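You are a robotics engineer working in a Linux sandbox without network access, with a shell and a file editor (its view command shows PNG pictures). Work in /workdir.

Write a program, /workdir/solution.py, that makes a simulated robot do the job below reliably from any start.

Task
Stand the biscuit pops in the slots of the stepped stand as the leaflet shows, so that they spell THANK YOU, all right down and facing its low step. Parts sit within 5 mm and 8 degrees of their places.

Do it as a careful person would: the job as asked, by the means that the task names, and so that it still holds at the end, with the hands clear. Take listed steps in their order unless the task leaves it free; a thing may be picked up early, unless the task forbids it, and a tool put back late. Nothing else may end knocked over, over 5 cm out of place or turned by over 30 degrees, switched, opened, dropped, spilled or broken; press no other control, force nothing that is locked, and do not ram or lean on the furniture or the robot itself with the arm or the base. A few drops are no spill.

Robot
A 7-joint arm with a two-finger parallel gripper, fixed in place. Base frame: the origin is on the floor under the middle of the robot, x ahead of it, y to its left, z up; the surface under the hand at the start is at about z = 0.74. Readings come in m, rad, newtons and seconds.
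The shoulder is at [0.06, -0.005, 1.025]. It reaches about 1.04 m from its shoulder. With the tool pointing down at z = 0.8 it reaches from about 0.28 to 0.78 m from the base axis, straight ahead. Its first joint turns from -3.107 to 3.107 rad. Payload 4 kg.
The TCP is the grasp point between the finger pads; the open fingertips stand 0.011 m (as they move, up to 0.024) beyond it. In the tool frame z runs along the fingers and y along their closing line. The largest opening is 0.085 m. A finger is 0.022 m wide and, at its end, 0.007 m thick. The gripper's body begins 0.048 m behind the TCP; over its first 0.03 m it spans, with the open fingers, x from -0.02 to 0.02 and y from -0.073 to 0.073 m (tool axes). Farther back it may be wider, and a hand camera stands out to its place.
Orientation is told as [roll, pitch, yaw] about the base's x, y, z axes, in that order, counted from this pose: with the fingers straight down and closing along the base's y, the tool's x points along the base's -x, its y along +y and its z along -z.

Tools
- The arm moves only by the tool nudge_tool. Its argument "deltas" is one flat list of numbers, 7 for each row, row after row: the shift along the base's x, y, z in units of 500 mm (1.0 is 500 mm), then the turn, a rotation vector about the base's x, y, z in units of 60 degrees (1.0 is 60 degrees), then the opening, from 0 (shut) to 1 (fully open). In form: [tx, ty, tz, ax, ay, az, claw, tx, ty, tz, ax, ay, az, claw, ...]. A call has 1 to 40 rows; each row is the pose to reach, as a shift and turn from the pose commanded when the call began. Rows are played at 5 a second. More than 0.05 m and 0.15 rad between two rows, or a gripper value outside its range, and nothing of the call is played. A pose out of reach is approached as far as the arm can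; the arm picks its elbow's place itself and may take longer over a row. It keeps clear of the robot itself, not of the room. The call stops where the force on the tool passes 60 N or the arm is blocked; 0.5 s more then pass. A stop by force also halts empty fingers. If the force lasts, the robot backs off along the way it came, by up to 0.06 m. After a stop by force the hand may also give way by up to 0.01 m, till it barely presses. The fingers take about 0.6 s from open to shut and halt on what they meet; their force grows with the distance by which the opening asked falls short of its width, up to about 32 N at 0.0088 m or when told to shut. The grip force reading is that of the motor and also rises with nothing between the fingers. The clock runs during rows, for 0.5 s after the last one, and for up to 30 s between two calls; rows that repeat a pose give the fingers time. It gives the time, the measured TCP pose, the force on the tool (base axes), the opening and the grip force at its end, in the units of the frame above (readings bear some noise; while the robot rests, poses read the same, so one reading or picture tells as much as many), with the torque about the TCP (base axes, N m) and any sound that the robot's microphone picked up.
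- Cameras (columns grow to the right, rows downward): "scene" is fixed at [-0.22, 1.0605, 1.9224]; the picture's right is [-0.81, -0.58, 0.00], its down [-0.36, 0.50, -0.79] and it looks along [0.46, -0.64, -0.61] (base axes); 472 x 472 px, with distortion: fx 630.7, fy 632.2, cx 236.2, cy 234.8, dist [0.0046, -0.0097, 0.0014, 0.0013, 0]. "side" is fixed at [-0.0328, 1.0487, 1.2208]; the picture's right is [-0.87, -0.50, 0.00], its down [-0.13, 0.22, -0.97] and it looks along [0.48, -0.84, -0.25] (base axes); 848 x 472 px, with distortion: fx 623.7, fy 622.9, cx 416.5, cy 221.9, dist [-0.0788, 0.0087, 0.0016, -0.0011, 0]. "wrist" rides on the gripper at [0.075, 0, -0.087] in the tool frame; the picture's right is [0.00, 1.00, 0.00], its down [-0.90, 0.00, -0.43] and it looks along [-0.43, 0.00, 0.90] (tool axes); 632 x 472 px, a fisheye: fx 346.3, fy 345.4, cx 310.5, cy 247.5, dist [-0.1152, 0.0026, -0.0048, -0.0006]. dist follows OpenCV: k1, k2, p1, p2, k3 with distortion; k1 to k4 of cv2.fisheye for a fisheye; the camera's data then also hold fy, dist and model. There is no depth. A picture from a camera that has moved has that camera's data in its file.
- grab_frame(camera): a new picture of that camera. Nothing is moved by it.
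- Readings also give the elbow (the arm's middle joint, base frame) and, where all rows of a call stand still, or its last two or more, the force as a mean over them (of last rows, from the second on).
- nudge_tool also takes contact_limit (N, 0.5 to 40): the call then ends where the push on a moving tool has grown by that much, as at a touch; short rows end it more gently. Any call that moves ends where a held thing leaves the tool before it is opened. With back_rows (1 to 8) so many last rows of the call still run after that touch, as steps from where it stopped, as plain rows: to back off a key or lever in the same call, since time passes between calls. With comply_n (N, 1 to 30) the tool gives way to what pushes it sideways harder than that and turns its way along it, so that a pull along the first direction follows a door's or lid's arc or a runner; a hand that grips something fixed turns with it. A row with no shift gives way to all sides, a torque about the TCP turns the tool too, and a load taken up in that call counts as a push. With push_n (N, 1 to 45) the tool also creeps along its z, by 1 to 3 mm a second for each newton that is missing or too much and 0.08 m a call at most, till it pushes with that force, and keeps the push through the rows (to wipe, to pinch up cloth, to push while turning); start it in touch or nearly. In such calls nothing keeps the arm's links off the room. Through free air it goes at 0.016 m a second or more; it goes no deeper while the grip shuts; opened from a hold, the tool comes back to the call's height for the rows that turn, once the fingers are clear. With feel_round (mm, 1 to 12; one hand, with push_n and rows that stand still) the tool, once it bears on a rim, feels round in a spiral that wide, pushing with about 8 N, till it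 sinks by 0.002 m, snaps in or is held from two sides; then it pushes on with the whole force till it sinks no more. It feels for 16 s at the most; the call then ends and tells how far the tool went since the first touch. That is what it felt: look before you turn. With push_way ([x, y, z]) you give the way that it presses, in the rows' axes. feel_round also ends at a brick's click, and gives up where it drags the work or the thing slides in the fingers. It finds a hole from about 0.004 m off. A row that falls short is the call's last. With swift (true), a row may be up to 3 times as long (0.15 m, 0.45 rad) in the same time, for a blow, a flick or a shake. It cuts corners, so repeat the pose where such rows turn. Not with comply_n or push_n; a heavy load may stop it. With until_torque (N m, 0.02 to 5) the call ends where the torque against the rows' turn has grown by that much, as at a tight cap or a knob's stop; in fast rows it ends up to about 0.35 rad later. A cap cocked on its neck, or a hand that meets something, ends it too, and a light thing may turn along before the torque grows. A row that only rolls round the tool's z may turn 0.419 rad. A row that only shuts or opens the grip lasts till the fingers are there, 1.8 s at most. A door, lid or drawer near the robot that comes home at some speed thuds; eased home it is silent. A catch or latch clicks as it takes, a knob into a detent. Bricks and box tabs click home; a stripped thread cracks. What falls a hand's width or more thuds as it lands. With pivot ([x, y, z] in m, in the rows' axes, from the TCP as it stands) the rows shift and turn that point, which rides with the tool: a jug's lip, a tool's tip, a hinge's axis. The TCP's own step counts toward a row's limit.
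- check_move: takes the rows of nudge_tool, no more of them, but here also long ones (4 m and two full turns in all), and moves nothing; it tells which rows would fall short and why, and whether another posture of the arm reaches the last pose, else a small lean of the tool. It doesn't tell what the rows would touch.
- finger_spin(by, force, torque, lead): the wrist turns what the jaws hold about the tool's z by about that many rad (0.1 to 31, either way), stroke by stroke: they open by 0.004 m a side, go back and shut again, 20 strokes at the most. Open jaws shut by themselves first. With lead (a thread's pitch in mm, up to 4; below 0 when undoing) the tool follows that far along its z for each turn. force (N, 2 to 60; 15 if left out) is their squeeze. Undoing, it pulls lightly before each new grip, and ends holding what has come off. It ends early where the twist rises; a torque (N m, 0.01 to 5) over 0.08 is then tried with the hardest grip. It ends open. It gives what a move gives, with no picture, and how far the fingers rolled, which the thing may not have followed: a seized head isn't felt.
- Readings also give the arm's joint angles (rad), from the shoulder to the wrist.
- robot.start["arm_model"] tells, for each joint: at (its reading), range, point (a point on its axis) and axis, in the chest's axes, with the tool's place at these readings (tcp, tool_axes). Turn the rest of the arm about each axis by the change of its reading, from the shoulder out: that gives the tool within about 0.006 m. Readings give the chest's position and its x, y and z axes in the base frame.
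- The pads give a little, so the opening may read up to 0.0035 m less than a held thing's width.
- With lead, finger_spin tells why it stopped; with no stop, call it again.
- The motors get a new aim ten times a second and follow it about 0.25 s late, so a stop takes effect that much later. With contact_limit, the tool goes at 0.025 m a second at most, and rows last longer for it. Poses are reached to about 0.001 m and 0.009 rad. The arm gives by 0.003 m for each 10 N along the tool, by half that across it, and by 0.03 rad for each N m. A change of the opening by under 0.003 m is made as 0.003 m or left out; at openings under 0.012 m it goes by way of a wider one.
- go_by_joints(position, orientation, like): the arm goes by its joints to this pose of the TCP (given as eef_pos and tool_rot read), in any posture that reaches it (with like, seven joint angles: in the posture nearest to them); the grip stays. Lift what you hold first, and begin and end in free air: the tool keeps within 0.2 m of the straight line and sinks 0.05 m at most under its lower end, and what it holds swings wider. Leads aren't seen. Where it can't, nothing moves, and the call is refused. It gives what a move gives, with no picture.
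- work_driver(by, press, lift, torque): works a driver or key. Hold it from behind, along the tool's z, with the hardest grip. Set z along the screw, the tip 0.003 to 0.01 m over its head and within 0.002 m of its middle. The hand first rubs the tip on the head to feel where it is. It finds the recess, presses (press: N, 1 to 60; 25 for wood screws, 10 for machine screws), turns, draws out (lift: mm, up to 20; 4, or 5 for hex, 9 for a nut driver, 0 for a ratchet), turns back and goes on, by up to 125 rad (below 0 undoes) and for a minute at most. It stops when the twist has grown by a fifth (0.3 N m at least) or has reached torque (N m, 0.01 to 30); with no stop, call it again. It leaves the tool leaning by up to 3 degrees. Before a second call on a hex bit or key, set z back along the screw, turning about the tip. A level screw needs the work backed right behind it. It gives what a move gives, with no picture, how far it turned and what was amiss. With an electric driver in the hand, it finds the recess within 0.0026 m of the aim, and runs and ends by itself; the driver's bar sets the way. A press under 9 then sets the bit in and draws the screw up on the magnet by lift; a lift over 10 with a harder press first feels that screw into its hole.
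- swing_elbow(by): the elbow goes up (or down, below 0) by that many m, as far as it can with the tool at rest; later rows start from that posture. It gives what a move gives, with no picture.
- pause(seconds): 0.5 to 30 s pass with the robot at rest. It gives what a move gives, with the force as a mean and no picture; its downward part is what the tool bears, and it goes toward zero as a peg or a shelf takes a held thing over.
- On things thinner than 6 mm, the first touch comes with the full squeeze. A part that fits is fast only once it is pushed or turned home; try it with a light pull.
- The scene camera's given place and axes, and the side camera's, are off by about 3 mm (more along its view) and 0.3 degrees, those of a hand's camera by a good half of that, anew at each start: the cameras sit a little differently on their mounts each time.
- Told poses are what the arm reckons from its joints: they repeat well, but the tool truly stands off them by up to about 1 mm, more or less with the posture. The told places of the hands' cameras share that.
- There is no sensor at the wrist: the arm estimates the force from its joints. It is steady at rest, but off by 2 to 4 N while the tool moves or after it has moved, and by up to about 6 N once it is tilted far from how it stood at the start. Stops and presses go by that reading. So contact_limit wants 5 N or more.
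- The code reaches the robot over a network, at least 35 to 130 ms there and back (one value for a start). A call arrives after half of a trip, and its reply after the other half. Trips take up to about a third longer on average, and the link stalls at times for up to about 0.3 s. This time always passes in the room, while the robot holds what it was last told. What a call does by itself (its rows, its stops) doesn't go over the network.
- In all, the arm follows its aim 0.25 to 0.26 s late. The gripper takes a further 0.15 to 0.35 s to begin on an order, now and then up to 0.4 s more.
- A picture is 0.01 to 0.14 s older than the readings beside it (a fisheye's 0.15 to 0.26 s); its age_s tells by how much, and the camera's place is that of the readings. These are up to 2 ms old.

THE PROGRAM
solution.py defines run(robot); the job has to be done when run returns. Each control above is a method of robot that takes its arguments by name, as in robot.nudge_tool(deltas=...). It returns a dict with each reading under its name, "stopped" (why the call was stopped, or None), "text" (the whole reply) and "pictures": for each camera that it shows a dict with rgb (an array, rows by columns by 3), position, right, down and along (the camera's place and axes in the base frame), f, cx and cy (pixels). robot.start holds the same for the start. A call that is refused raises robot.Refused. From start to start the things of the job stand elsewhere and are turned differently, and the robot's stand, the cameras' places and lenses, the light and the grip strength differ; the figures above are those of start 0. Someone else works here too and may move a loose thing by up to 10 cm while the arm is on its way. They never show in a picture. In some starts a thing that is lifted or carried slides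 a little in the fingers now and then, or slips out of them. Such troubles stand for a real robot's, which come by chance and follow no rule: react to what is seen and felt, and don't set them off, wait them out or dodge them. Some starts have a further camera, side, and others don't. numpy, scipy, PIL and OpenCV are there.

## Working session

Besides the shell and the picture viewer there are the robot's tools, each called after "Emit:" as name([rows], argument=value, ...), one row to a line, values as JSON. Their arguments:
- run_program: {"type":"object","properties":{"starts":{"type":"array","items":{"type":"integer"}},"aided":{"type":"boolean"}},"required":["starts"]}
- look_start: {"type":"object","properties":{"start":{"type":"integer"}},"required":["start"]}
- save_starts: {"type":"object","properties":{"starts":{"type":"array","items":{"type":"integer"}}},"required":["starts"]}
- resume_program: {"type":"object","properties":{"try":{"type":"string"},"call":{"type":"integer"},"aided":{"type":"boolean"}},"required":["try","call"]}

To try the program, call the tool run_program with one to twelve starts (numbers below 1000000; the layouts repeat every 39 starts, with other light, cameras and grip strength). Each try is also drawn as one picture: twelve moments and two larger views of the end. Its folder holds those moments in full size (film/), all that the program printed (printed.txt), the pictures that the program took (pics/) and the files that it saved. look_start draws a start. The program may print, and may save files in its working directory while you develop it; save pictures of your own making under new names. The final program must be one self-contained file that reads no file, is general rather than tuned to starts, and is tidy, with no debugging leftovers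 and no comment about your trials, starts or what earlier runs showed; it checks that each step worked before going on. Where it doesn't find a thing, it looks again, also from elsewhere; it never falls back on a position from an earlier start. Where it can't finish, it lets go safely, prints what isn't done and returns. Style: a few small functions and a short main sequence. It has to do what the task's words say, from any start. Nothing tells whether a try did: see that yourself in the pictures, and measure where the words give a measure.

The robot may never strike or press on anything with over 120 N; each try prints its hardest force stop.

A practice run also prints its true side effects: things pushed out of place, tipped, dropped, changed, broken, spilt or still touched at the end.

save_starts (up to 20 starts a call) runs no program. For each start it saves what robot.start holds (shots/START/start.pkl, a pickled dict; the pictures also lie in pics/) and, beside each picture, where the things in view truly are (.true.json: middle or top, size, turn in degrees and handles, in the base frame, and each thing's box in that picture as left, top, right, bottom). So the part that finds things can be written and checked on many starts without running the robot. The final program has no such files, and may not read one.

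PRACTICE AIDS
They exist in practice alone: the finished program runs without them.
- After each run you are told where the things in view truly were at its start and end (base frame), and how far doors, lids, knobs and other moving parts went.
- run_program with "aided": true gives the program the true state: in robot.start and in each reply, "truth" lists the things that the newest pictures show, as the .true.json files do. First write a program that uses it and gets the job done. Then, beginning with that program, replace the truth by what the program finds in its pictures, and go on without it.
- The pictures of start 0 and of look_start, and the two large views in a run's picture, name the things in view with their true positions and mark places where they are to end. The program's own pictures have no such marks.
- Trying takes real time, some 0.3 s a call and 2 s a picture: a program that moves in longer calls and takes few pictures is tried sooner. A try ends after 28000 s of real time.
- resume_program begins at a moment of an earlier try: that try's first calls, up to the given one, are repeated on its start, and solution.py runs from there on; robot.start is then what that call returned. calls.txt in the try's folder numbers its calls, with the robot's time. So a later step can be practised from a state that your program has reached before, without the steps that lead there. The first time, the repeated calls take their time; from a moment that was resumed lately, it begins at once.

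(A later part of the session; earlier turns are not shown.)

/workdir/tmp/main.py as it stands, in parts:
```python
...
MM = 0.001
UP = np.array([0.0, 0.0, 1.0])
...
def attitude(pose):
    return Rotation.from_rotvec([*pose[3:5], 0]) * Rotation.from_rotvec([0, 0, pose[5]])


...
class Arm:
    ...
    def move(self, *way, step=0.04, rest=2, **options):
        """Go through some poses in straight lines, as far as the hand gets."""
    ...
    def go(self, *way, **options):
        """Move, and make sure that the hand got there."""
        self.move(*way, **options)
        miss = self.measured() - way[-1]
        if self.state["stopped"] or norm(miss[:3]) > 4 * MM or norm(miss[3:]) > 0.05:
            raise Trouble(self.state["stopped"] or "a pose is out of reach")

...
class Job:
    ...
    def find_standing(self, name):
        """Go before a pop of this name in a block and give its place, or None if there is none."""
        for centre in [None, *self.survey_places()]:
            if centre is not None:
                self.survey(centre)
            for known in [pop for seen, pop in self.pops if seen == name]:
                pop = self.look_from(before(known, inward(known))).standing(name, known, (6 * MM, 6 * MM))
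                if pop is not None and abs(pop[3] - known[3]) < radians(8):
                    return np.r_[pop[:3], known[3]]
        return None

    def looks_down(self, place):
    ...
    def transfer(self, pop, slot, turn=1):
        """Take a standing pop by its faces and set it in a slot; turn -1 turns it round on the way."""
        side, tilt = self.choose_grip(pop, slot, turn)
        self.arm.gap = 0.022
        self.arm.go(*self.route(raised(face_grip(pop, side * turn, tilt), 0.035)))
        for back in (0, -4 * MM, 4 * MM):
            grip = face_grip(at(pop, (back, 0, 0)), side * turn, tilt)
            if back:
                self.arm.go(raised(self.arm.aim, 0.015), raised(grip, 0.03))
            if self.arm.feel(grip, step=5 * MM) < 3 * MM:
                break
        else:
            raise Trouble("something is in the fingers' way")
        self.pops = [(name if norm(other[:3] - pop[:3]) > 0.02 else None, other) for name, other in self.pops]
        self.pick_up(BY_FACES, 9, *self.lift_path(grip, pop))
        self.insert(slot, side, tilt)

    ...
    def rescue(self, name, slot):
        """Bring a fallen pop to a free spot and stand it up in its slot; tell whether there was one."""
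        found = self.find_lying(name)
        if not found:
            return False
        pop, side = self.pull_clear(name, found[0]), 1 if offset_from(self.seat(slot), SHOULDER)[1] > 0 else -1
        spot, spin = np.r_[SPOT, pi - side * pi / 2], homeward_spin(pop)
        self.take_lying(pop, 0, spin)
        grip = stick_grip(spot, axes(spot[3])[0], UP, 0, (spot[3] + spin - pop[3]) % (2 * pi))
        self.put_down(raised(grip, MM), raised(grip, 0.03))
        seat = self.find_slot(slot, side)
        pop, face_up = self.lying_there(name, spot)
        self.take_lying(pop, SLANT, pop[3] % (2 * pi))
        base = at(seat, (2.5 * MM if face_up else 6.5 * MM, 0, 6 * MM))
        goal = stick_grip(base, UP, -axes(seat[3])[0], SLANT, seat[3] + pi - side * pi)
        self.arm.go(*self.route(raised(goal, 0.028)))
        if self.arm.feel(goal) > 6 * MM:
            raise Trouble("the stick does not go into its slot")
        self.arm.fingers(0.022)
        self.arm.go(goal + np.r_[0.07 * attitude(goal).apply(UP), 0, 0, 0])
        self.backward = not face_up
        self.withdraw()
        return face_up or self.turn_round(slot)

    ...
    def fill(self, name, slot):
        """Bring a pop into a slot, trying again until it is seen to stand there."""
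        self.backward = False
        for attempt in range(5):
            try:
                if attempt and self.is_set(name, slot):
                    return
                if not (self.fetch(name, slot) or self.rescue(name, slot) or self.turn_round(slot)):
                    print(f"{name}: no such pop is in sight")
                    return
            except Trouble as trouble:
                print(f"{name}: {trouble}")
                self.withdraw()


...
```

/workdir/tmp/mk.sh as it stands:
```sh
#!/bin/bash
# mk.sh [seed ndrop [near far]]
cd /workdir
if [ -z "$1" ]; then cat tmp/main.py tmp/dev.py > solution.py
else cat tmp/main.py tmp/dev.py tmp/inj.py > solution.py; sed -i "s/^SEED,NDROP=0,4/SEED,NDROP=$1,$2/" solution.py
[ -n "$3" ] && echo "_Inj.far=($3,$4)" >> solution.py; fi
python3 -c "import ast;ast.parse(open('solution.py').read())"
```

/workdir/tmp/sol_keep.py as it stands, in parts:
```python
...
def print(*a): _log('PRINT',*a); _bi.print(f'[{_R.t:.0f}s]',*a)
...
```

View /workdir/tmp/v.png

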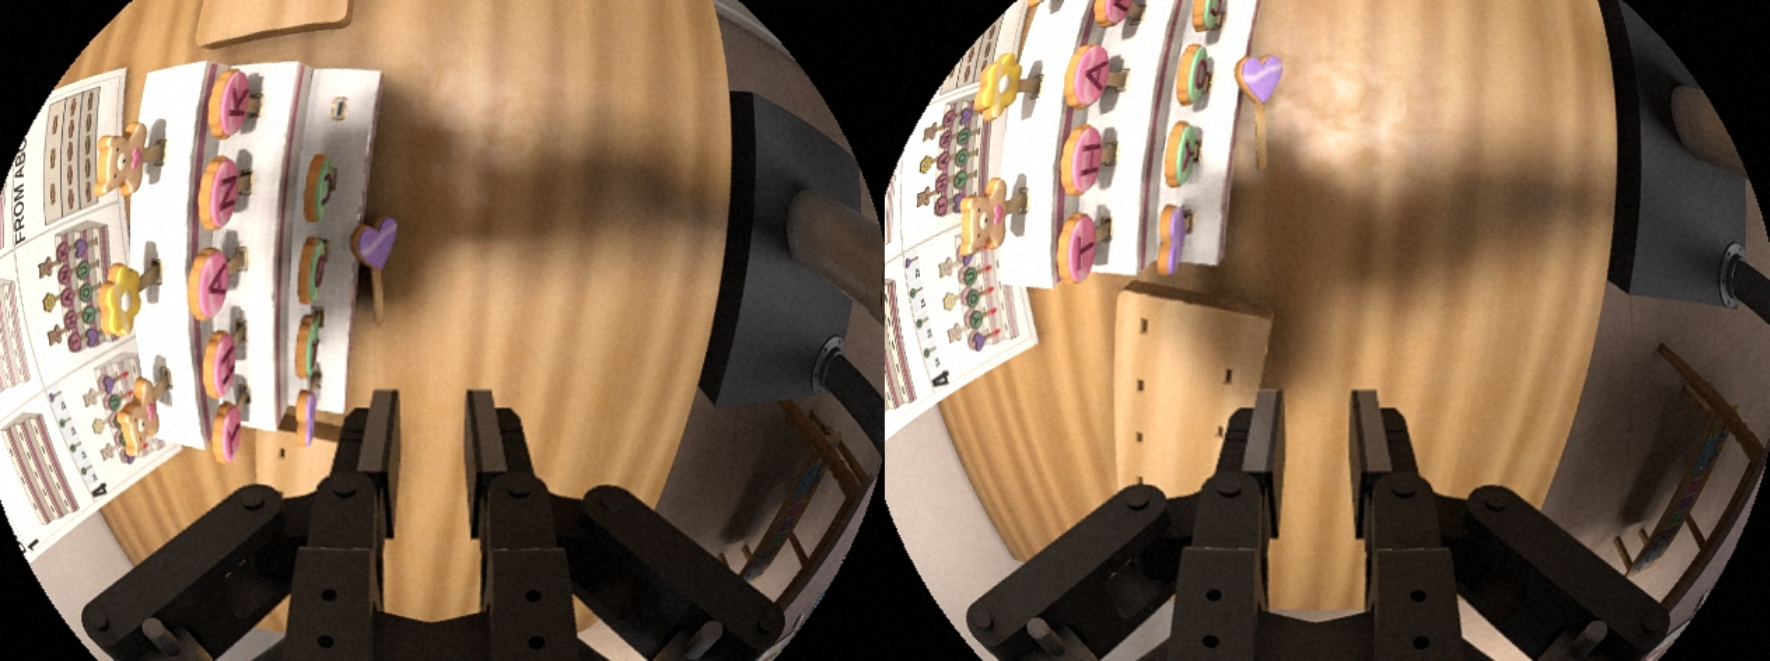

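```bash
cd /workdir && python3 - <<'E'
s=open('tmp/main.py').read()
def rep(a,b):
    global s
    assert s.count(a)==1,(s.count(a),a)
    s=s.replace(a,b)
rep('''                    return np.r_[pop[:3], known[3]]
''','''                    return np.r_[pop[:3], known[3]]
                self.pops = [(seen, other) for seen, other in self.pops if other is not known]
''')
rep('''        self.arm.go(goal + np.r_[0.07 * attitude(goal).apply(UP), 0, 0, 0])
''','''        self.arm.move(goal + np.r_[0.07 * attitude(goal).apply(UP), 0, 0, 0])
''')
rep('''        for back in (0, -4 * MM, 4 * MM):
''','''        for back in (0, -4 * MM, 4 * MM, -8 * MM):
''')
rep('''        for attempt in range(5):
            try:''','''        for attempt in range(8):
            try:''')
open('tmp/main.py','w').write(s)
E
cp tmp/main.py tmp/main_v6.py; cp tmp/main.py solution.py; python3 -c "import ast;ast.parse(open('solution.py').read())"
```

```text
(no output)
```

Emit:
run_program(starts=[1000,1001,1002,1003,1004,1005])

```text
start 1000: the program ran to its end; ended at 478 s after 270 calls; force stops 0; side effects: none; picture: runs/038_start1000/film.png
truly, at the start (base frame, m): stepped stand middle [0.654, 0.001, 0.795], turned -97.0 degrees; teddy biscuit pop middle [0.701, 0.314, 0.794], turned -90.0 degrees; flower biscuit pop middle [0.692, -0.367, 0.793], turned -84.0 degrees; teddy biscuit pop middle [0.608, -0.288, 0.794], turned -84.0 degrees; letter t biscuit pop middle [0.625, 0.285, 0.794], turned -90.0 degrees; letter h biscuit pop middle [0.701, 0.198, 0.794], turned -90.0 degrees; letter a biscuit pop middle [0.68, -0.252, 0.794], turned -84.0 degrees; letter n biscuit pop middle [0.613, -0.346, 0.794], turned -84.0 degrees; letter k biscuit pop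 middle [0.701, 0.372, 0.794], turned -90.0 degrees; heart biscuit pop middle [0.625, 0.343, 0.793], turned -90.0 degrees; letter y biscuit pop middle [0.601, -0.231, 0.794], turned -84.0 degrees; letter o biscuit pop middle [0.701, 0.256, 0.794], turned -90.0 degrees; letter u biscuit pop middle [0.625, 0.227, 0.794], turned -90.0 degrees; heart biscuit pop middle [0.687, -0.309, 0.793], turned -84.0 degrees
truly, at the end (base frame, m): stepped stand middle [0.654, 0.001, 0.795], turned -97.0 degrees; teddy biscuit pop middle [0.691, -0.084, 0.876], turned -97.0 degrees; flower biscuit pop middle [0.701, -0.004, 0.875], turned -97.0 degrees; teddy biscuit pop middle [0.71, 0.075, 0.876], turned -97.0 degrees; letter t biscuit pop middle [0.663, 0.11, 0.836], turned -97.0 degrees; letter h biscuit pop middle [0.657, 0.056, 0.836], turned -97.0 degrees; letter a biscuit pop middle [0.65, 0.002, 0.836], turned -97.0 degrees; letter n biscuit pop middle [0.644, -0.052, 0.836], turned -97.0 degrees; letter k biscuit pop middle [0.638, -0.105, 0.836], turned -97.0 degrees; heart biscuit pop middle [0.589, -0.1, 0.795], turned -97.0 degrees; letter y biscuit pop middle [0.607, 0.062, 0.796], turned -97.0 degrees; letter o biscuit pop middle [0.602, 0.008, 0.796], turned -97.0 degrees; letter u biscuit pop middle [0.595, -0.046, 0.796], turned -97.0 degrees; heart biscuit pop middle [0.614, 0.115, 0.795], turned -97.0 degrees
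All pops stand in their slots.

start 1001: the program ran to its end; ended at 626 s after 334 calls; force stops 0; side effects: none; picture: runs/038_start1001/film.png
truly, at the start (base frame, m): stepped stand middle [0.592, 0.048, 0.795], turned -90.0 degrees; teddy biscuit pop middle [0.651, 0.357, 0.794], turned -91.0 degrees; flower biscuit pop middle [0.638, -0.313, 0.793], turned -81.0 degrees; teddy biscuit pop middle [0.549, -0.239, 0.794], turned -81.0 degrees; letter t biscuit pop middle [0.574, 0.329, 0.794], turned -91.0 degrees; letter h biscuit pop middle [0.649, 0.241, 0.794], turned -91.0 degrees; letter a biscuit pop middle [0.619, -0.199, 0.794], turned -81.0 degrees; letter n biscuit pop middle [0.558, -0.297, 0.794], turned -81.0 degrees; letter k biscuit pop middle [0.651, 0.415, 0.794], turned -91.0 degrees; heart biscuit pop middle [0.576, 0.387, 0.793], turned -91.0 degrees; letter y biscuit pop middle [0.539, -0.182, 0.794], turned -81.0 degrees; letter o biscuit pop middle [0.65, 0.299, 0.794], turned -91.0 degrees; letter u biscuit pop middle [0.574, 0.271, 0.794], turned -91.0 degrees; heart biscuit pop middle [0.629, -0.256, 0.793], turned -81.0 degrees; drying block middle [0.616, 0.328, 0.754], turned -91.0 degrees
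truly, at the end (base frame, m): stepped stand middle [0.592, 0.048, 0.795], turned -90.0 degrees; teddy biscuit pop middle [0.641, 0.127, 0.876], turned -90.0 degrees; flower biscuit pop middle [0.64, 0.047, 0.875], turned -90.0 degrees; teddy biscuit pop middle [0.64, -0.033, 0.876], turned -91.0 degrees; letter t biscuit pop middle [0.589, 0.156, 0.836], turned -90.0 degrees; letter h biscuit pop middle [0.589, 0.101, 0.836], turned -90.0 degrees; letter a biscuit pop middle [0.588, 0.048, 0.836], turned -90.0 degrees; letter n biscuit pop middle [0.588, -0.007, 0.836], turned -90.0 degrees; letter k biscuit pop middle [0.588, -0.06, 0.836], turned -90.0 degrees; heart biscuit pop middle [0.54, 0.156, 0.795], turned -90.0 degrees; letter y biscuit pop middle [0.539, 0.102, 0.796], turned -90.0 degrees; letter o biscuit pop middle [0.538, 0.047, 0.796], turned -90.0 degrees; letter u biscuit pop middle [0.538, -0.006, 0.796], turned -90.0 degrees; heart biscuit pop middle [0.539, -0.06, 0.795], turned -90.0 degrees; waiting block middle [0.591, -0.247, 0.754], turned -81.0 degrees
teddy: the stick binds in its hole
teddy: the stick does not go into its slot
All pops stand in their slots.

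start 1002: the program ran to its end; ended at 890 s after 439 calls; force stops 0; side effects: none; picture: runs/038_start1002/film.png
truly, at the start (base frame, m): stepped stand middle [0.6, 0.046, 0.795], turned -98.0 degrees; teddy biscuit pop middle [0.634, 0.358, 0.794], turned -103.0 degrees; flower biscuit pop middle [0.628, -0.32, 0.793], turned -92.0 degrees; teddy biscuit pop middle [0.555, -0.23, 0.794], turned -92.0 degrees; letter t biscuit pop middle [0.552, 0.347, 0.794], turned -103.0 degrees; letter h biscuit pop middle [0.607, 0.245, 0.794], turned -103.0 degrees; letter a biscuit pop middle [0.631, -0.204, 0.794], turned -92.0 degrees; letter n biscuit pop middle [0.552, -0.288, 0.794], turned -92.0 degrees; letter k biscuit pop middle [0.646, 0.415, 0.794], turned -103.0 degrees; heart biscuit pop middle [0.566, 0.403, 0.793], turned -103.0 degrees; letter y biscuit pop middle [0.556, -0.172, 0.794], turned -92.0 degrees; letter o biscuit pop middle [0.62, 0.302, 0.794], turned -103.0 degrees; letter u biscuit pop middle [0.54, 0.29, 0.794], turned -103.0 degrees; heart biscuit pop middle [0.63, -0.262, 0.793], turned -92.0 degrees; drying block middle [0.593, 0.337, 0.754], turned -103.0 degrees
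truly, at the end (base frame, m): stepped stand middle [0.6, 0.046, 0.795], turned -98.0 degrees; teddy biscuit pop middle [0.636, -0.039, 0.876], turned -98.0 degrees; flower biscuit pop middle [0.647, 0.04, 0.875], turned -98.0 degrees; teddy biscuit pop middle [0.658, 0.119, 0.876], turned -98.0 degrees; letter t biscuit pop middle [0.611, 0.153, 0.836], turned -98.0 degrees; letter h biscuit pop middle [0.605, 0.1, 0.836], turned -98.0 degrees; letter a biscuit pop middle [0.596, 0.047, 0.836], turned -98.0 degrees; letter n biscuit pop middle [0.589, -0.006, 0.836], turned -98.0 degrees; letter k biscuit pop middle [0.582, -0.06, 0.836], turned -98.0 degrees; heart biscuit pop middle [0.533, -0.054, 0.795], turned -98.0 degrees; letter y biscuit pop middle [0.554, 0.107, 0.796], turned -98.0 degrees; letter o biscuit pop middle [0.547, 0.054, 0.796], turned -98.0 degrees; letter u biscuit pop middle [0.539, 0.0, 0.796], turned -98.0 degrees; heart biscuit pop middle [0.562, 0.161, 0.795], turned -98.0 degrees; waiting block middle [0.594, -0.246, 0.754], turned -92.0 degrees
flower: stopped in row 14: the held thing left the tool; the commanded pose is now the measured one
flower: the stick does not go into its slot
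All pops stand in their slots.

start 1003: the program ran to its end; ended at 496 s after 271 calls; force stops 0; side effects: none; picture: runs/038_start1003/film.png
truly, at the start (base frame, m): stepped stand middle [0.563, -0.04, 0.795], turned -90.0 degrees; teddy biscuit pop middle [0.622, 0.274, 0.794], turned -85.0 degrees; flower biscuit pop middle [0.621, -0.419, 0.793], turned -98.0 degrees; teddy biscuit pop middle [0.557, -0.322, 0.794], turned -98.0 degrees; letter t biscuit pop middle [0.548, 0.239, 0.794], turned -85.0 degrees; letter h biscuit pop middle [0.631, 0.158, 0.794], turned -85.0 degrees; letter a biscuit pop middle [0.635, -0.303, 0.794], turned -98.0 degrees; letter n biscuit pop middle [0.548, -0.38, 0.794], turned -98.0 degrees; letter k biscuit pop middle [0.616, 0.332, 0.794], turned -85.0 degrees; heart biscuit pop middle [0.544, 0.297, 0.793], turned -85.0 degrees; letter y biscuit pop middle [0.564, -0.265, 0.794], turned -98.0 degrees; letter o biscuit pop middle [0.626, 0.216, 0.794], turned -85.0 degrees; letter u biscuit pop middle [0.553, 0.181, 0.794], turned -85.0 degrees; heart biscuit pop middle [0.628, -0.361, 0.793], turned -98.0 degrees; drying block middle [0.589, 0.242, 0.754], turned -85.0 degrees
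truly, at the end (base frame, m): stepped stand middle [0.563, -0.04, 0.795], turned -90.0 degrees; teddy biscuit pop middle [0.615, -0.12, 0.876], turned -90.0 degrees; flower biscuit pop middle [0.61, -0.04, 0.875], turned -90.0 degrees; teddy biscuit pop middle [0.611, 0.04, 0.876], turned -90.0 degrees; letter t biscuit pop middle [0.559, 0.068, 0.836], turned -90.0 degrees; letter h biscuit pop middle [0.559, 0.014, 0.836], turned -90.0 degrees; letter a biscuit pop middle [0.563, -0.041, 0.836], turned -90.0 degrees; letter n biscuit pop middle [0.56, -0.094, 0.836], turned -90.0 degrees; letter k biscuit pop middle [0.56, -0.148, 0.836], turned -90.0 degrees; heart biscuit pop middle [0.511, -0.149, 0.795], turned -90.0 degrees; letter y biscuit pop middle [0.509, 0.013, 0.796], turned -90.0 degrees; letter o biscuit pop middle [0.51, -0.04, 0.796], turned -90.0 degrees; letter u biscuit pop middle [0.51, -0.095, 0.796], turned -90.0 degrees; heart biscuit pop middle [0.51, 0.067, 0.795], turned -90.0 degrees; drying block middle [0.589, 0.242, 0.754], turned -85.0 degrees
All pops stand in their slots.

start 1004: the program ran to its end; ended at 463 s after 260 calls; force stops 0; side effects: none; picture: runs/038_start1004/film.png
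truly, at the start (base frame, m): stepped stand middle [0.612, -0.056, 0.795], turned -105.0 degrees; teddy biscuit pop middle [0.651, 0.264, 0.794], turned -90.0 degrees; flower biscuit pop middle [0.652, -0.417, 0.793], turned -90.0 degrees; teddy biscuit pop middle [0.576, -0.33, 0.794], turned -90.0 degrees; letter t biscuit pop middle [0.574, 0.235, 0.794], turned -90.0 degrees; letter h biscuit pop middle [0.65, 0.148, 0.794], turned -90.0 degrees; letter a biscuit pop middle [0.651, -0.301, 0.794], turned -90.0 degrees; letter n biscuit pop middle [0.575, -0.388, 0.794], turned -90.0 degrees; letter k biscuit pop middle [0.65, 0.322, 0.794], turned -90.0 degrees; heart biscuit pop middle [0.575, 0.293, 0.793], turned -90.0 degrees; letter y biscuit pop middle [0.575, -0.272, 0.794], turned -90.0 degrees; letter o biscuit pop middle [0.65, 0.206, 0.794], turned -90.0 degrees; letter u biscuit pop middle [0.574, 0.177, 0.794], turned -90.0 degrees; heart biscuit pop middle [0.652, -0.359, 0.793], turned -90.0 degrees; drying block middle [0.616, 0.235, 0.754], turned -90.0 degrees
truly, at the end (base frame, m): stepped stand middle [0.612, -0.056, 0.795], turned -105.0 degrees; teddy biscuit pop middle [0.637, -0.145, 0.876], turned -105.0 degrees; flower biscuit pop middle [0.658, -0.068, 0.875], turned -105.0 degrees; teddy biscuit pop middle [0.679, 0.009, 0.876], turned -105.0 degrees; letter t biscuit pop middle [0.64, 0.051, 0.836], turned -105.0 degrees; letter h biscuit pop middle [0.623, -0.003, 0.836], turned -105.0 degrees; letter a biscuit pop middle [0.609, -0.054, 0.836], turned -105.0 degrees; letter n biscuit pop middle [0.595, -0.107, 0.836], turned -105.0 degrees; letter k biscuit pop middle [0.58, -0.161, 0.836], turned -105.0 degrees; heart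 biscuit pop middle [0.533, -0.146, 0.795], turned -105.0 degrees; letter y biscuit pop middle [0.575, 0.011, 0.796], turned -105.0 degrees; letter o biscuit pop middle [0.561, -0.042, 0.796], turned -105.0 degrees; letter u biscuit pop middle [0.547, -0.094, 0.796], turned -106.0 degrees; heart biscuit pop middle [0.59, 0.063, 0.795], turned -105.0 degrees; drying block middle [0.616, 0.235, 0.754], turned -90.0 degrees
All pops stand in their slots.

start 1005: the program ran to its end; ended at 496 s after 279 calls; force stops 0; side effects: none; picture: runs/038_start1005/film.png
truly, at the start (base frame, m): stepped stand middle [0.671, 0.086, 0.795], turned -97.0 degrees; teddy biscuit pop middle [0.7, 0.405, 0.794], turned -96.0 degrees; flower biscuit pop middle [0.702, -0.267, 0.793], turned -90.0 degrees; teddy biscuit pop middle [0.625, -0.18, 0.794], turned -90.0 degrees; letter t biscuit pop middle [0.62, 0.383, 0.794], turned -96.0 degrees; letter h biscuit pop middle [0.687, 0.289, 0.794], turned -96.0 degrees; letter a biscuit pop middle [0.701, -0.151, 0.794], turned -90.0 degrees; letter n biscuit pop middle [0.625, -0.238, 0.794], turned -90.0 degrees; letter k biscuit pop middle [0.705, 0.462, 0.794], turned -96.0 degrees; heart biscuit pop middle [0.627, 0.441, 0.793], turned -96.0 degrees; letter y biscuit pop middle [0.625, -0.122, 0.794], turned -90.0 degrees; letter o biscuit pop middle [0.693, 0.347, 0.794], turned -96.0 degrees; letter u biscuit pop middle [0.615, 0.326, 0.794], turned -96.0 degrees; heart biscuit pop middle [0.701, -0.209, 0.793], turned -90.0 degrees; waiting block middle [0.666, -0.195, 0.754], turned -90.0 degrees
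truly, at the end (base frame, m): stepped stand middle [0.671, 0.086, 0.795], turned -97.0 degrees; teddy biscuit pop middle [0.707, 0.0, 0.876], turned -97.0 degrees; flower biscuit pop middle [0.718, 0.08, 0.875], turned -97.0 degrees; teddy biscuit pop middle [0.728, 0.16, 0.876], turned -97.0 degrees; letter t biscuit pop middle [0.681, 0.193, 0.836], turned -97.0 degrees; letter h biscuit pop middle [0.674, 0.14, 0.836], turned -98.0 degrees; letter a biscuit pop middle [0.667, 0.087, 0.836], turned -97.0 degrees; letter n biscuit pop middle [0.66, 0.033, 0.836], turned -97.0 degrees; letter k biscuit pop middle [0.657, -0.021, 0.836], turned -97.0 degrees; heart biscuit pop middle [0.605, -0.015, 0.795], turned -97.0 degrees; letter y biscuit pop middle [0.624, 0.147, 0.796], turned -97.0 degrees; letter o biscuit pop middle [0.618, 0.093, 0.796], turned -97.0 degrees; letter u biscuit pop middle [0.611, 0.039, 0.796], turned -97.0 degrees; heart biscuit pop middle [0.632, 0.197, 0.795], turned -97.0 degrees
All pops stand in their slots.
```

```bash
cd /workdir; cmp solution.py tmp/main.py && echo same; ls runs/038_start1001 runs/038_start1001/film | head -40; ls runs/038_start1001/pics | wc -l; sed -n 1,60p runs/038_start1001/calls.txt | cut -c1-220
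```

```text
same
runs/038_start1001:
calls.txt
film
film.png
pics
printed.txt
solution.py

runs/038_start1001/film:
00_0s.png
01_37s.png
02_66s.png
03_101s.png
04_127s.png
05_163s.png
06_207s.png
07_259s.png
08_327s.png
09_424s.png
10_525s.png
11_626s.png
158
1 12.3 s go_by_joints
2 14.5 s nudge_tool
3 14.6 s grab_frame
4 18.1 s nudge_tool
5 18.3 s grab_frame
6 22.9 s nudge_tool
7 25.6 s nudge_tool
8 25.7 s grab_frame
9 29.3 s nudge_tool
10 29.4 s grab_frame
11 36.6 s nudge_tool
12 39.2 s nudge_tool
13 39.4 s grab_frame
14 46.8 s nudge_tool
15 49.8 s nudge_tool
16 49.9 s grab_frame
17 51.6 s nudge_tool
18 53.9 s nudge_tool
19 55.5 s nudge_tool
20 57.0 s nudge_tool
21 58.8 s nudge_tool
22 60.3 s nudge_tool
23 64.5 s nudge_tool
24 66.2 s nudge_tool
25 67.4 s nudge_tool
26 68.6 s nudge_tool
27 69.9 s nudge_tool
28 74.5 s nudge_tool
29 77.8 s nudge_tool
30 79.7 s go_by_joints
31 79.8 s grab_frame
32 82.8 s nudge_tool
33 83.0 s grab_frame
34 87.6 s nudge_tool
35 90.7 s nudge_tool
36 90.8 s grab_frame
37 95.5 s nudge_tool
38 98.7 s nudge_tool
39 98.8 s grab_frame
40 100.6 s nudge_tool
41 102.8 s nudge_tool
42 104.5 s nudge_tool
43 106.1 s nudge_tool
44 107.7 s nudge_tool
45 109.4 s nudge_tool
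46 111.2 s nudge_tool
47 112.5 s nudge_tool
48 116.1 s nudge_tool
49 116.2 s grab_frame
50 118.1 s nudge_tool
51 118.2 s grab_frame
52 119.3 s nudge_tool
53 123.9 s nudge_tool
54 125.4 s nudge_tool
55 127.2 s nudge_tool
56 127.3 s grab_frame
57 132.1 s nudge_tool
58 135.5 s nudge_tool
59 135.6 s grab_frame
60 137.5 s nudge_tool
```

View /workdir/runs/038_start1001/film.png

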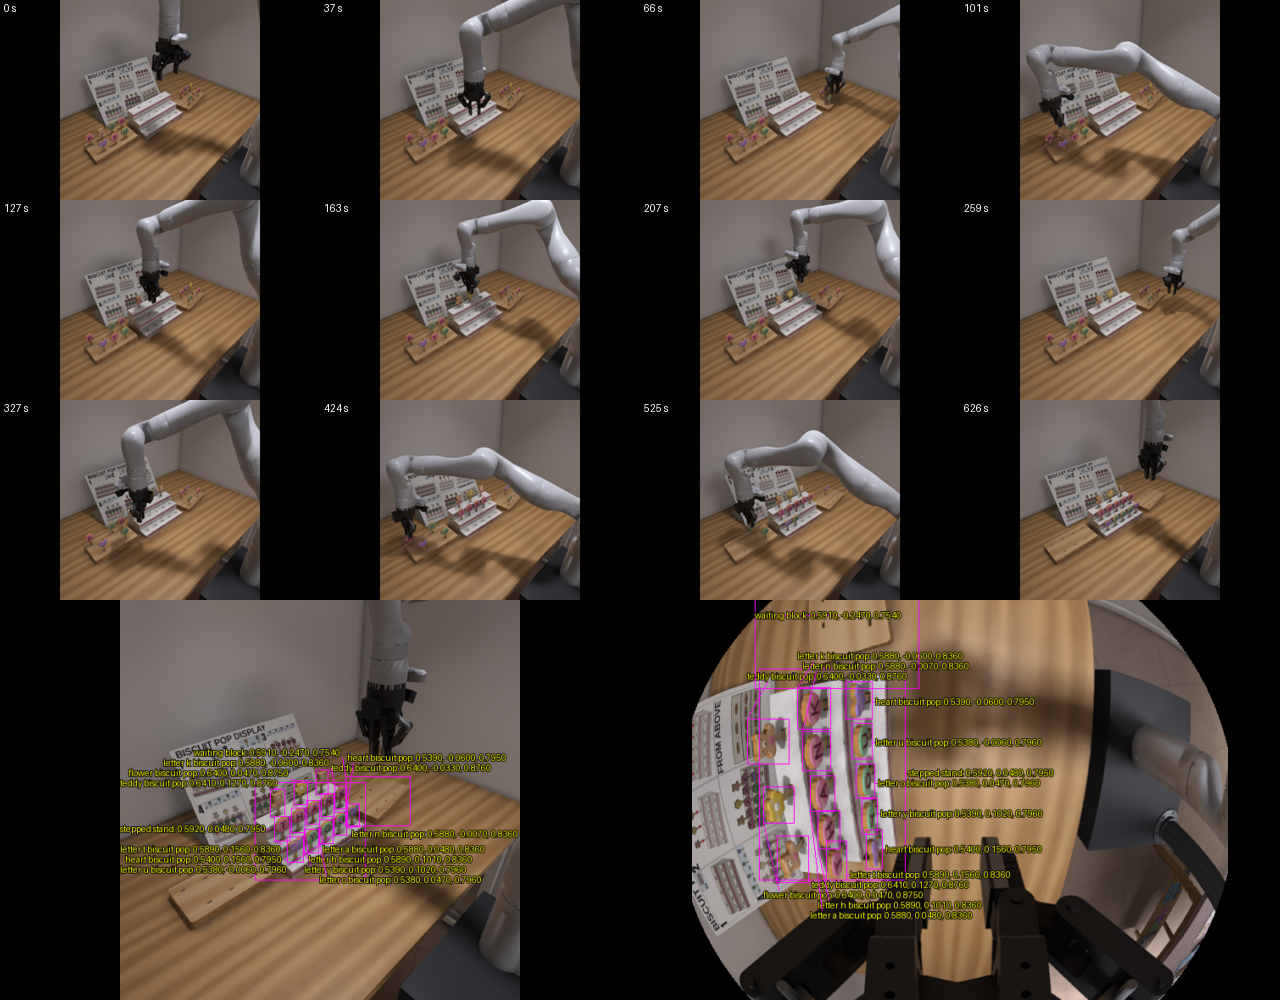

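```bash
cd /workdir && tmp/mk.sh && echo ok
```

```text
ok
```

Emit:
run_program(starts=[1001,1002], aided=true)

```text
start 1001: the program ran to its end; ended at 556 s after 300 calls; force stops 0; side effects: none; picture: runs/039_start1001/film.png
truly, at the start (base frame, m): stepped stand middle [0.592, 0.048, 0.795], turned -90.0 degrees; teddy biscuit pop middle [0.651, 0.357, 0.794], turned -91.0 degrees; flower biscuit pop middle [0.638, -0.313, 0.793], turned -81.0 degrees; teddy biscuit pop middle [0.549, -0.239, 0.794], turned -81.0 degrees; letter t biscuit pop middle [0.574, 0.329, 0.794], turned -91.0 degrees; letter h biscuit pop middle [0.649, 0.241, 0.794], turned -91.0 degrees; letter a biscuit pop middle [0.619, -0.199, 0.794], turned -81.0 degrees; letter n biscuit pop middle [0.558, -0.297, 0.794], turned -81.0 degrees; letter k biscuit pop middle [0.651, 0.415, 0.794], turned -91.0 degrees; heart biscuit pop middle [0.576, 0.387, 0.793], turned -91.0 degrees; letter y biscuit pop middle [0.539, -0.182, 0.794], turned -81.0 degrees; letter o biscuit pop middle [0.65, 0.299, 0.794], turned -91.0 degrees; letter u biscuit pop middle [0.574, 0.271, 0.794], turned -91.0 degrees; heart biscuit pop middle [0.629, -0.256, 0.793], turned -81.0 degrees; drying block middle [0.616, 0.328, 0.754], turned -91.0 degrees
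truly, at the end (base frame, m): stepped stand middle [0.592, 0.048, 0.795], turned -90.0 degrees; teddy biscuit pop middle [0.639, -0.033, 0.876], turned -90.0 degrees; flower biscuit pop middle [0.64, 0.048, 0.875], turned -90.0 degrees; teddy biscuit pop middle [0.64, 0.127, 0.876], turned -90.0 degrees; letter t biscuit pop middle [0.589, 0.156, 0.836], turned -90.0 degrees; letter h biscuit pop middle [0.589, 0.102, 0.836], turned -90.0 degrees; letter a biscuit pop middle [0.588, 0.048, 0.836], turned -90.0 degrees; letter n biscuit pop middle [0.59, -0.009, 0.836], turned -90.0 degrees; letter k biscuit pop middle [0.591, -0.061, 0.836], turned -90.0 degrees; heart biscuit pop middle [0.539, -0.06, 0.795], turned -90.0 degrees; letter y biscuit pop middle [0.539, 0.102, 0.796], turned -90.0 degrees; letter o biscuit pop middle [0.538, 0.048, 0.796], turned -90.0 degrees; letter u biscuit pop middle [0.538, -0.007, 0.796], turned -90.0 degrees; heart biscuit pop middle [0.54, 0.156, 0.795], turned -90.0 degrees; waiting block middle [0.592, -0.247, 0.754], turned -81.0 degrees
[315s] K: the stick binds in its hole
[550s] All pops stand in their slots.

start 1002: the program ran to its end; ended at 482 s after 274 calls; force stops 0; side effects: none; picture: runs/039_start1002/film.png
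truly, at the start (base frame, m): stepped stand middle [0.6, 0.046, 0.795], turned -98.0 degrees; teddy biscuit pop middle [0.634, 0.358, 0.794], turned -103.0 degrees; flower biscuit pop middle [0.628, -0.32, 0.793], turned -92.0 degrees; teddy biscuit pop middle [0.555, -0.23, 0.794], turned -92.0 degrees; letter t biscuit pop middle [0.552, 0.347, 0.794], turned -103.0 degrees; letter h biscuit pop middle [0.607, 0.245, 0.794], turned -103.0 degrees; letter a biscuit pop middle [0.631, -0.204, 0.794], turned -92.0 degrees; letter n biscuit pop middle [0.552, -0.288, 0.794], turned -92.0 degrees; letter k biscuit pop middle [0.646, 0.415, 0.794], turned -103.0 degrees; heart biscuit pop middle [0.566, 0.403, 0.793], turned -103.0 degrees; letter y biscuit pop middle [0.556, -0.172, 0.794], turned -92.0 degrees; letter o biscuit pop middle [0.62, 0.302, 0.794], turned -103.0 degrees; letter u biscuit pop middle [0.54, 0.29, 0.794], turned -103.0 degrees; heart biscuit pop middle [0.63, -0.262, 0.793], turned -92.0 degrees; drying block middle [0.593, 0.337, 0.754], turned -103.0 degrees
truly, at the end (base frame, m): stepped stand middle [0.6, 0.046, 0.795], turned -98.0 degrees; teddy biscuit pop middle [0.636, -0.04, 0.876], turned -98.0 degrees; flower biscuit pop middle [0.647, 0.04, 0.875], turned -98.0 degrees; teddy biscuit pop middle [0.658, 0.119, 0.876], turned -97.0 degrees; letter t biscuit pop middle [0.611, 0.154, 0.836], turned -98.0 degrees; letter h biscuit pop middle [0.604, 0.1, 0.836], turned -98.0 degrees; letter a biscuit pop middle [0.596, 0.047, 0.836], turned -98.0 degrees; letter n biscuit pop middle [0.589, -0.007, 0.836], turned -98.0 degrees; letter k biscuit pop middle [0.582, -0.061, 0.836], turned -98.0 degrees; heart biscuit pop middle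 [0.533, -0.054, 0.795], turned -98.0 degrees; letter y biscuit pop middle [0.554, 0.107, 0.796], turned -98.0 degrees; letter o biscuit pop middle [0.547, 0.053, 0.796], turned -98.0 degrees; letter u biscuit pop middle [0.539, 0.0, 0.796], turned -98.0 degrees; heart biscuit pop middle [0.563, 0.161, 0.795], turned -98.0 degrees; waiting block middle [0.595, -0.246, 0.754], turned -92.0 degrees
[475s] All pops stand in their slots.
```

```bash
cd /workdir && cp tmp/main.py solution.py; grep -n -B16 -A30 "PRINT K: the stick binds" runs/039_start1001/out.txt | cut -c1-200 | sed 's/ j \[.*\]//'; grep "TARGET\|^TIP" runs/039_start1001/out.txt | cut -c1-140
```

```text
231-  #156 t297.8 go 12 p [0.5432, 0.4157, 0.8828] F [-0.3, -0.1, -0.9] T [-0.05, -0.04, -0.15] o 0.0181 0.1  
232-  #157 PIC 37 look_from find_standing
233-POPS (0.006, 0.006) K:0.76(k,[-1.1  1. ],2,tilt2)
234-TARGET K ('letter k biscuit pop', array([-1.1,  1. ]), np.float64(-0.9))
235-GRIP 1 6.0
236-  #158 t299.7 go 5 p [0.6521, 0.411, 0.8827] F [0.7, -0.3, 0.0] T [0.0, 0.13, -0.06] o 0.0221 0.0  
237-  #159 t301.9 feel 8 p [0.6519, 0.411, 0.8474] F [-0.7, -1.5, 2.2] T [0.27, -0.09, 0.14] o 0.0221 0.0  
238-FEEL transfer -0.4
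239-  #160 t303.5 fingers 3 p [0.6519, 0.411, 0.8477] F [-0.8, -1.3, 2.4] T [0.25, -0.09, 0.13] o 0.0141 0.0  
240-  #161 t305.0 fingers 3 p [0.6519, 0.411, 0.8478] F [-0.8, -1.4, 2.4] T [0.26, -0.09, 0.14] o 0.0107 14.1  
241-  #162 t306.8 go 6 p [0.6519, 0.4109, 0.8829] F [-0.6, 0.1, -2.3] T [0.05, 0.06, -0.25] o 0.0107 14.4  
242-  #163 t308.2 put_down 4 p [0.6519, 0.4108, 0.8829] F [-0.7, 0.0, -2.3] T [0.05, 0.05, -0.24] o 0.0107 15.3  
243-  #164 t312.5 feel 18 p [0.6519, 0.4112, 0.8478] F [-0.1, -1.0, 1.6] T [0.13, 0.09, 0.17] o 0.0107 14.6  
244-FEEL put_down -0.0
245-  #165 t314.1 fingers 3 p [0.6518, 0.4112, 0.8477] F [-0.1, -1.0, 1.5] T [0.12, 0.1, 0.16] o 0.0225 0.1  
246-  #166 t315.4 put_down 3 p [0.6519, 0.4107, 0.8832] F [-0.6, 0.3, 0.4] T [-0.07, 0.0, -0.04] o 0.0225 0.1  
247:PRINT K: the stick binds in its hole
248-  #167 t316.6 fingers 3 p [0.6517, 0.4105, 0.883] F [-0.7, 0.3, 0.4] T [-0.08, -0.01, -0.04] o 0.0225 0.1  
249-  #168 t317.8 withdraw 3 p [0.6521, 0.4113, 0.9179] F [-0.9, 0.3, -0.2] T [-0.02, 0.01, -0.1] o 0.0225 0.0  
250-  #169 t322.7 withdraw 20 p [0.4197, 0.0, 1.0798] F [-0.8, -1.0, -2.0] T [0.23, -0.06, -0.09] o 0.0225 0.0  
251-  #170 t323.6 withdraw 1 p [0.4197, 0.0, 1.0798] F [-0.8, -0.9, -2.0] T [0.21, -0.06, -0.09] o 0.0225 0.0  
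252-  #171 t324.6 joints [0.4197, 0.0, 1.0799] None
253-  #172 PIC 38 is_set fill
254-POPS (0.006, 0.003)
255-  #173 t327.4 go 10 p [0.4818, -0.0607, 0.925] F [-0.4, -0.1, 0.2] T [-0.02, -0.01, -0.02] o 0.0225 0.1  
256-  #174 PIC 39 look_from <genexpr>
257-POPS (0.006, 0.003)
258-  #175 t332.2 go 20 p [0.4718, -0.0604, 0.9552] F [-1.6, -1.0, -0.2] T [0.12, -0.32, -0.08] o 0.0225 0.0  
259-  #176 t334.9 go 10 p [0.4817, -0.0599, 0.925] F [0.0, -0.4, 0.9] T [0.08, 0.03, -0.01] o 0.0225 0.1  
260-  #177 PIC 40 look_from <genexpr>
261-POPS (0.006, 0.003)
262-  #178 t337.9 go 11 p [0.4398, -0.243, 0.9783] F [-1.9, -0.9, 0.7] T [0.15, -0.11, -0.02] o 0.0225 0.1  
263-  #179 PIC 41 look_from survey
264-POPS (0.12, 0.16) heart:0.69(heart,[0.1 0.7],-2,tilt2) Y:0.56(y,[-0.8  1.1],-1,tilt2)
265-  #180 t345.4 go 20 p [0.4407, 0.1923, 0.9788] F [-1.2, -2.0, -0.3] T [0.29, -0.2, -0.12] o 0.0225 0.2  
266-  #181 t348.0 go 10 p [0.4403, 0.3368, 0.9779] F [-0.3, 0.7, 0.1] T [-0.15, 0.04, 0.1] o 0.0225 0.1  
267-  #182 PIC 42 look_from survey
268-POPS (0.12, 0.16) heart:0.69(heart,[-0.6  0.9],1,tilt2) U:0.63(u,[-1.5  0.8],-1,tilt2) K:0.68(k,[-2.  1.],3,tilt3) O:0.59(o,[-0.7  0.4],0,tilt2)
269-  #183 t353.4 go 11 p [0.5425, 0.4148, 0.8828] F [-2.2, -2.2, 0.4] T [0.45, -0.29, -0.13] o 0.0225 0.1  
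270-  #184 PIC 43 look_from find_standing
271-POPS (0.006, 0.006) K:0.74(k,[-2.1  0.8],1,tilt3)
272-TARGET K ('letter k biscuit pop', array([-2.1,  0.7]), np.float64(-0.6))
273-GRIP 1 6.0
274-  #185 t355.3 go 5 p [0.6524, 0.4113, 0.883] F [-2.6, -0.5, -1.1] T [0.0, -0.26, -0.08] o 0.0225 0.2  
275-  #186 t357.6 feel 8 p [0.6523, 0.4107, 0.8472] F [-0.8, 0.5, 2.0] T [-0.04, -0.06, 0.04] o 0.0225 0.1  
276-FEEL transfer -0.6
277-  #187 t359.2 fingers 3 p [0.652, 0.4117, 0.8482] F [-1.0, -0.9, 0.4] T [0.21, -0.13, -0.1] o 0.0145 0.1  
TARGET teddy ('teddy biscuit pop', array([-1.3,  0.8]), np.float64(-0.2))
TIP 0.59 [-0.5  0.   0. ] slide 0.0 0 [-1.9  0.2 48. ]
TARGET flower ('flower biscuit pop', array([-0.3,  1. ]), np.float64(-0.2))
TIP 0.7 [0.7 0.  0. ] slide 1.0 1 [-0.5  1.2 47. ]
TARGET teddy ('teddy biscuit pop', array([-0.4,  0. ]), np.float64(0.1))
TIP 0.52 [-1.2 -0.   0. ] slide 0.0 0 [-1.6  0.1 48. ]
TARGET T ('letter t biscuit pop', array([-1. ,  0.6]), np.float64(-0.9))
TIP 0.62 [ 0.5 -0.   0. ] slide 0.0 0 [-1.  -0.2 48. ]
TARGET H ('letter h biscuit pop', array([-1. ,  0.7]), np.float64(-0.9))
TIP 0.74 [ 0.9 -0.   0. ] slide 0.0 0 [-1.3  0.5 48. ]
TARGET A ('letter a biscuit pop', array([-1.2,  0.6]), np.float64(-0.2))
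TIP 0.72 [1.7 0.  0. ] slide 4.0 1 [-1.1  0.8 44. ]
TARGET N ('letter n biscuit pop', array([-1.2,  0.2]), np.float64(-0.2))
TIP 0.64 [ 0.8 -0.   0. ] slide 1.0 0 [-1.2  0.  48. ]
TIP 0.56 [2.2 0.  0. ] slide 7.0 3 [-0.3  2.  42. ]
TIP 0.51 [2.4 0.  0. ] slide 7.0 3 [-0.5  2.  42. ]
TARGET K ('letter k biscuit pop', array([-1.1,  1. ]), np.float64(-0.9))
TARGET K ('letter k biscuit pop', array([-2.1,  0.7]), np.float64(-0.6))
TIP 0.52 [ 0.2 -0.   0. ] slide 1.0 0 [-1.4  0.8 47. ]
TARGET heart ('heart biscuit pop', array([-0.3,  0.7]), np.float64(-1.0))
TIP 0.78 [-0.3 -0.   0. ] slide 1.0 0 [-1.5  0.7 47. ]
TARGET Y ('letter y biscuit pop', array([-1.4,  1.2]), np.float64(-1.0))
TIP 0.72 [ 0.9 -0.   0. ] slide 0.0 0 [-1.   0.6 48. ]
TARGET O ('letter o biscuit pop', array([-0.6,  0.4]), np.float64(-0.6))
TIP 0.77 [ 1.3 -0.   0. ] slide 5.0 1 [-0.4  1.3 43. ]
TARGET U ('letter u biscuit pop', array([-1.4,  0.1]), np.float64(-0.6))
TIP 0.77 [ 0.6 -0.   0. ] slide 1.0 1 [-0.9  0.3 47. ]
TARGET heart ('heart biscuit pop', array([-0.6,  0.3]), np.float64(-0.6))
TIP 0.68 [-0.4 -0.   0. ] slide 0.0 1 [-1.3 -0.7 48. ]
```

```bash
cd /workdir && cat tmp/bump.py | head -30; grep -c "" runs/038_start1001/calls.txt; sed -n 75,135p runs/038_start1001/calls.txt | tr '\n' ';'; ls runs/038_start1001/pics | grep png | sed -n 1,40p | tr '\n' ' '
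```

```text
from ev import *
import re
for r in sys.argv[1:]:
    L=pickle.load(open(r+'/log.pkl','rb')); last={}; lines=open(r+'/out.txt').read().split('\n')
    for e in L:
        for t in e['truth'] or []:
            if 'biscuit' in t['name'] or 'leaflet' in t['name']: continue
            c=np.r_[t['centre'][:2],t['yaw']/1000]
            if t['name'] in last and norm(c-last[t['name']][0])>0.0012:
                n0=last[t['name']][1]; print(r,t['name'],'between',n0,e['n'],(c-last[t['name']][0])*1000)
                for l in lines:
                    m=re.match(r'\s+#(\d+) t',l)
                    if m and n0<int(m[1])<e['n'] and e['n']-n0<22 and 'fingers' not in l: print('   ',re.sub(r' T \[.*?\]| j \[.*?\]','',l)[:150])
            last[t['name']]=(c,e['n'])
334
75 165.1 s nudge_tool;76 165.2 s grab_frame;77 168.9 s nudge_tool;78 169.0 s grab_frame;79 173.8 s nudge_tool;80 174.0 s grab_frame;81 175.7 s nudge_tool;82 177.9 s nudge_tool;83 179.5 s nudge_tool;84 181.0 s nudge_tool;85 182.4 s nudge_tool;86 184.1 s nudge_tool;87 185.9 s nudge_tool;88 187.1 s nudge_tool;89 190.4 s nudge_tool;90 190.5 s grab_frame;91 192.4 s nudge_tool;92 192.5 s grab_frame;93 193.6 s nudge_tool;94 196.2 s nudge_tool;95 197.2 s nudge_tool;96 200.1 s nudge_tool;97 200.2 s grab_frame;98 202.1 s nudge_tool;99 202.2 s grab_frame;100 203.2 s nudge_tool;101 205.8 s nudge_tool;102 206.8 s nudge_tool;103 209.7 s nudge_tool;104 209.8 s grab_frame;105 211.7 s nudge_tool;106 211.8 s grab_frame;107 212.8 s nudge_tool;108 215.5 s nudge_tool;109 216.6 s nudge_tool;110 217.8 s nudge_tool;111 219.0 s nudge_tool;112 223.7 s nudge_tool;113 228.1 s nudge_tool;114 229.8 s nudge_tool;115 231.0 s nudge_tool;116 235.7 s nudge_tool;117 239.0 s nudge_tool;118 240.0 s go_by_joints;119 240.2 s grab_frame;120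 243.0 s nudge_tool;121 243.1 s grab_frame;122 247.8 s nudge_tool;123 250.8 s nudge_tool;124 251.0 s grab_frame;125 254.2 s nudge_tool;126 254.4 s grab_frame;127 259.3 s nudge_tool;128 259.4 s grab_frame;129 261.1 s nudge_tool;130 263.4 s nudge_tool;131 264.8 s nudge_tool;132 266.2 s nudge_tool;133 267.7 s nudge_tool;134 269.3 s nudge_tool;135 271.2 s nudge_tool;000_scene.png 000_side.png 000_wrist.png 004_wrist.png 007_wrist.png 011_wrist.png 013_wrist.png 017_wrist.png 021_wrist.png 041_wrist.png 043_wrist.png 047_wrist.png 051_wrist.png 064_wrist.png 066_wrist.png 073_wrist.png 077_wrist.png 089_wrist.png 091_wrist.png 097_wrist.png 099_wrist.png 102_wrist.png 113_wrist.png 115_wrist.png 121_wrist.png 123_wrist.png 129_wrist.png 131_wrist.png 146_wrist.png 149_wrist.png 152_wrist.png 154_wrist.png 157_wrist.png 168_wrist.png 170_wrist.png 175_wrist.png 179_wrist.png 188_wrist.png 190_wrist.png 195_wrist.png 
```

```bash
cd /workdir && python3 - <<'E'
import cv2,numpy as np
ims=[cv2.imread(f'runs/038_start1001/pics/{n:03d}_wrist.png')[150:400,160:470] for n in (66,115,123,131)]
cv2.imwrite('tmp/v.png',cv2.resize(np.concatenate([np.concatenate(ims[:2],1),np.concatenate(ims[2:],1)],0),None,fx=2.4,fy=2.4,interpolation=cv2.INTER_CUBIC))
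E
python3 - <<'E'
import re,glob,numpy as np
rows=[]
for f in sorted(glob.glob('/workdir/runs/03*/out.txt')+glob.glob('/workdir/runs/02[5-9]*/out.txt')):
    L=[l for l in open(f) if re.match(r'\s+#\d+ t',l) and ' F [' in l]
    P=[]
    for l in L:
        m=re.match(r'\s+#(\d+) t[\d.]+ (\w+) (\d+) p (\[.*?\]) F (\[.*?\]) T (\[.*?\]) o ([\d.]+) ([\d.]+)',l)
        P.append((int(m[1]),int(m[3]),eval(m[4]),eval(m[5]),float(m[7]),float(m[8])))
    for a,b,c in zip(P,P[1:],P[2:]):
        if a[5]>5 and a[4]<0.013 and b[1]==6 and abs(b[2][2]-a[2][2]-0.035)<0.006 and b[5]>1:
            rows.append((a[3][2]-b[3][2],b[3][2],c[3][2],f[14:28],b[0]))
rows.sort(reverse=True)
print(len(rows)); 
for r in rows[:16]: print(np.round(r[0],1),*r[1:])
d=np.array([r[0] for r in rows]); print(np.percentile(d,[1,10,50,90,99])); print(np.percentile([r[1] for r in rows],[0,1,10,50,90,99]))
E
grep -l "binds" runs/*/printed.txt
```

```text
406
4.8 -2.9 -2.8 030_start14/ou 23
4.7 -2.3 -2.3 039_start1001/ 162
4.6 -3.6 -3.3 030_start14/ou 167
4.3 -2.5 0.3 030_start14/ou 193
4.2 -2.0 0.3 039_start1001/ 245
4.1 -1.9 -0.3 030_start16/ou 244
4.1 -2.2 -1.4 039_start1001/ 262
4.0 -2.5 -1.7 029_start108/o 64
3.9 -0.6 0.2 029_start108/o 44
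3.8 -1.2 -0.6 039_start1001/ 281
3.8 -1.5 0.0 030_start14/ou 109
3.7 -1.2 -2.4 030_start14/ou 273
3.7 -2.4 -2.2 036_start23/ou 265
3.7 -3.2 -0.9 036_start23/ou 161
3.6 -1.4 -1.0 031_start16/ou 63
3.6 -2.2 -1.1 039_start1001/ 96
[-1.4   -0.3    1.     2.5    4.195]
[-3.6   -2.895 -2.    -0.7    0.6    1.8  ]
runs/030_start14/printed.txt
runs/038_start1001/printed.txt
runs/039_start1001/printed.txt
```

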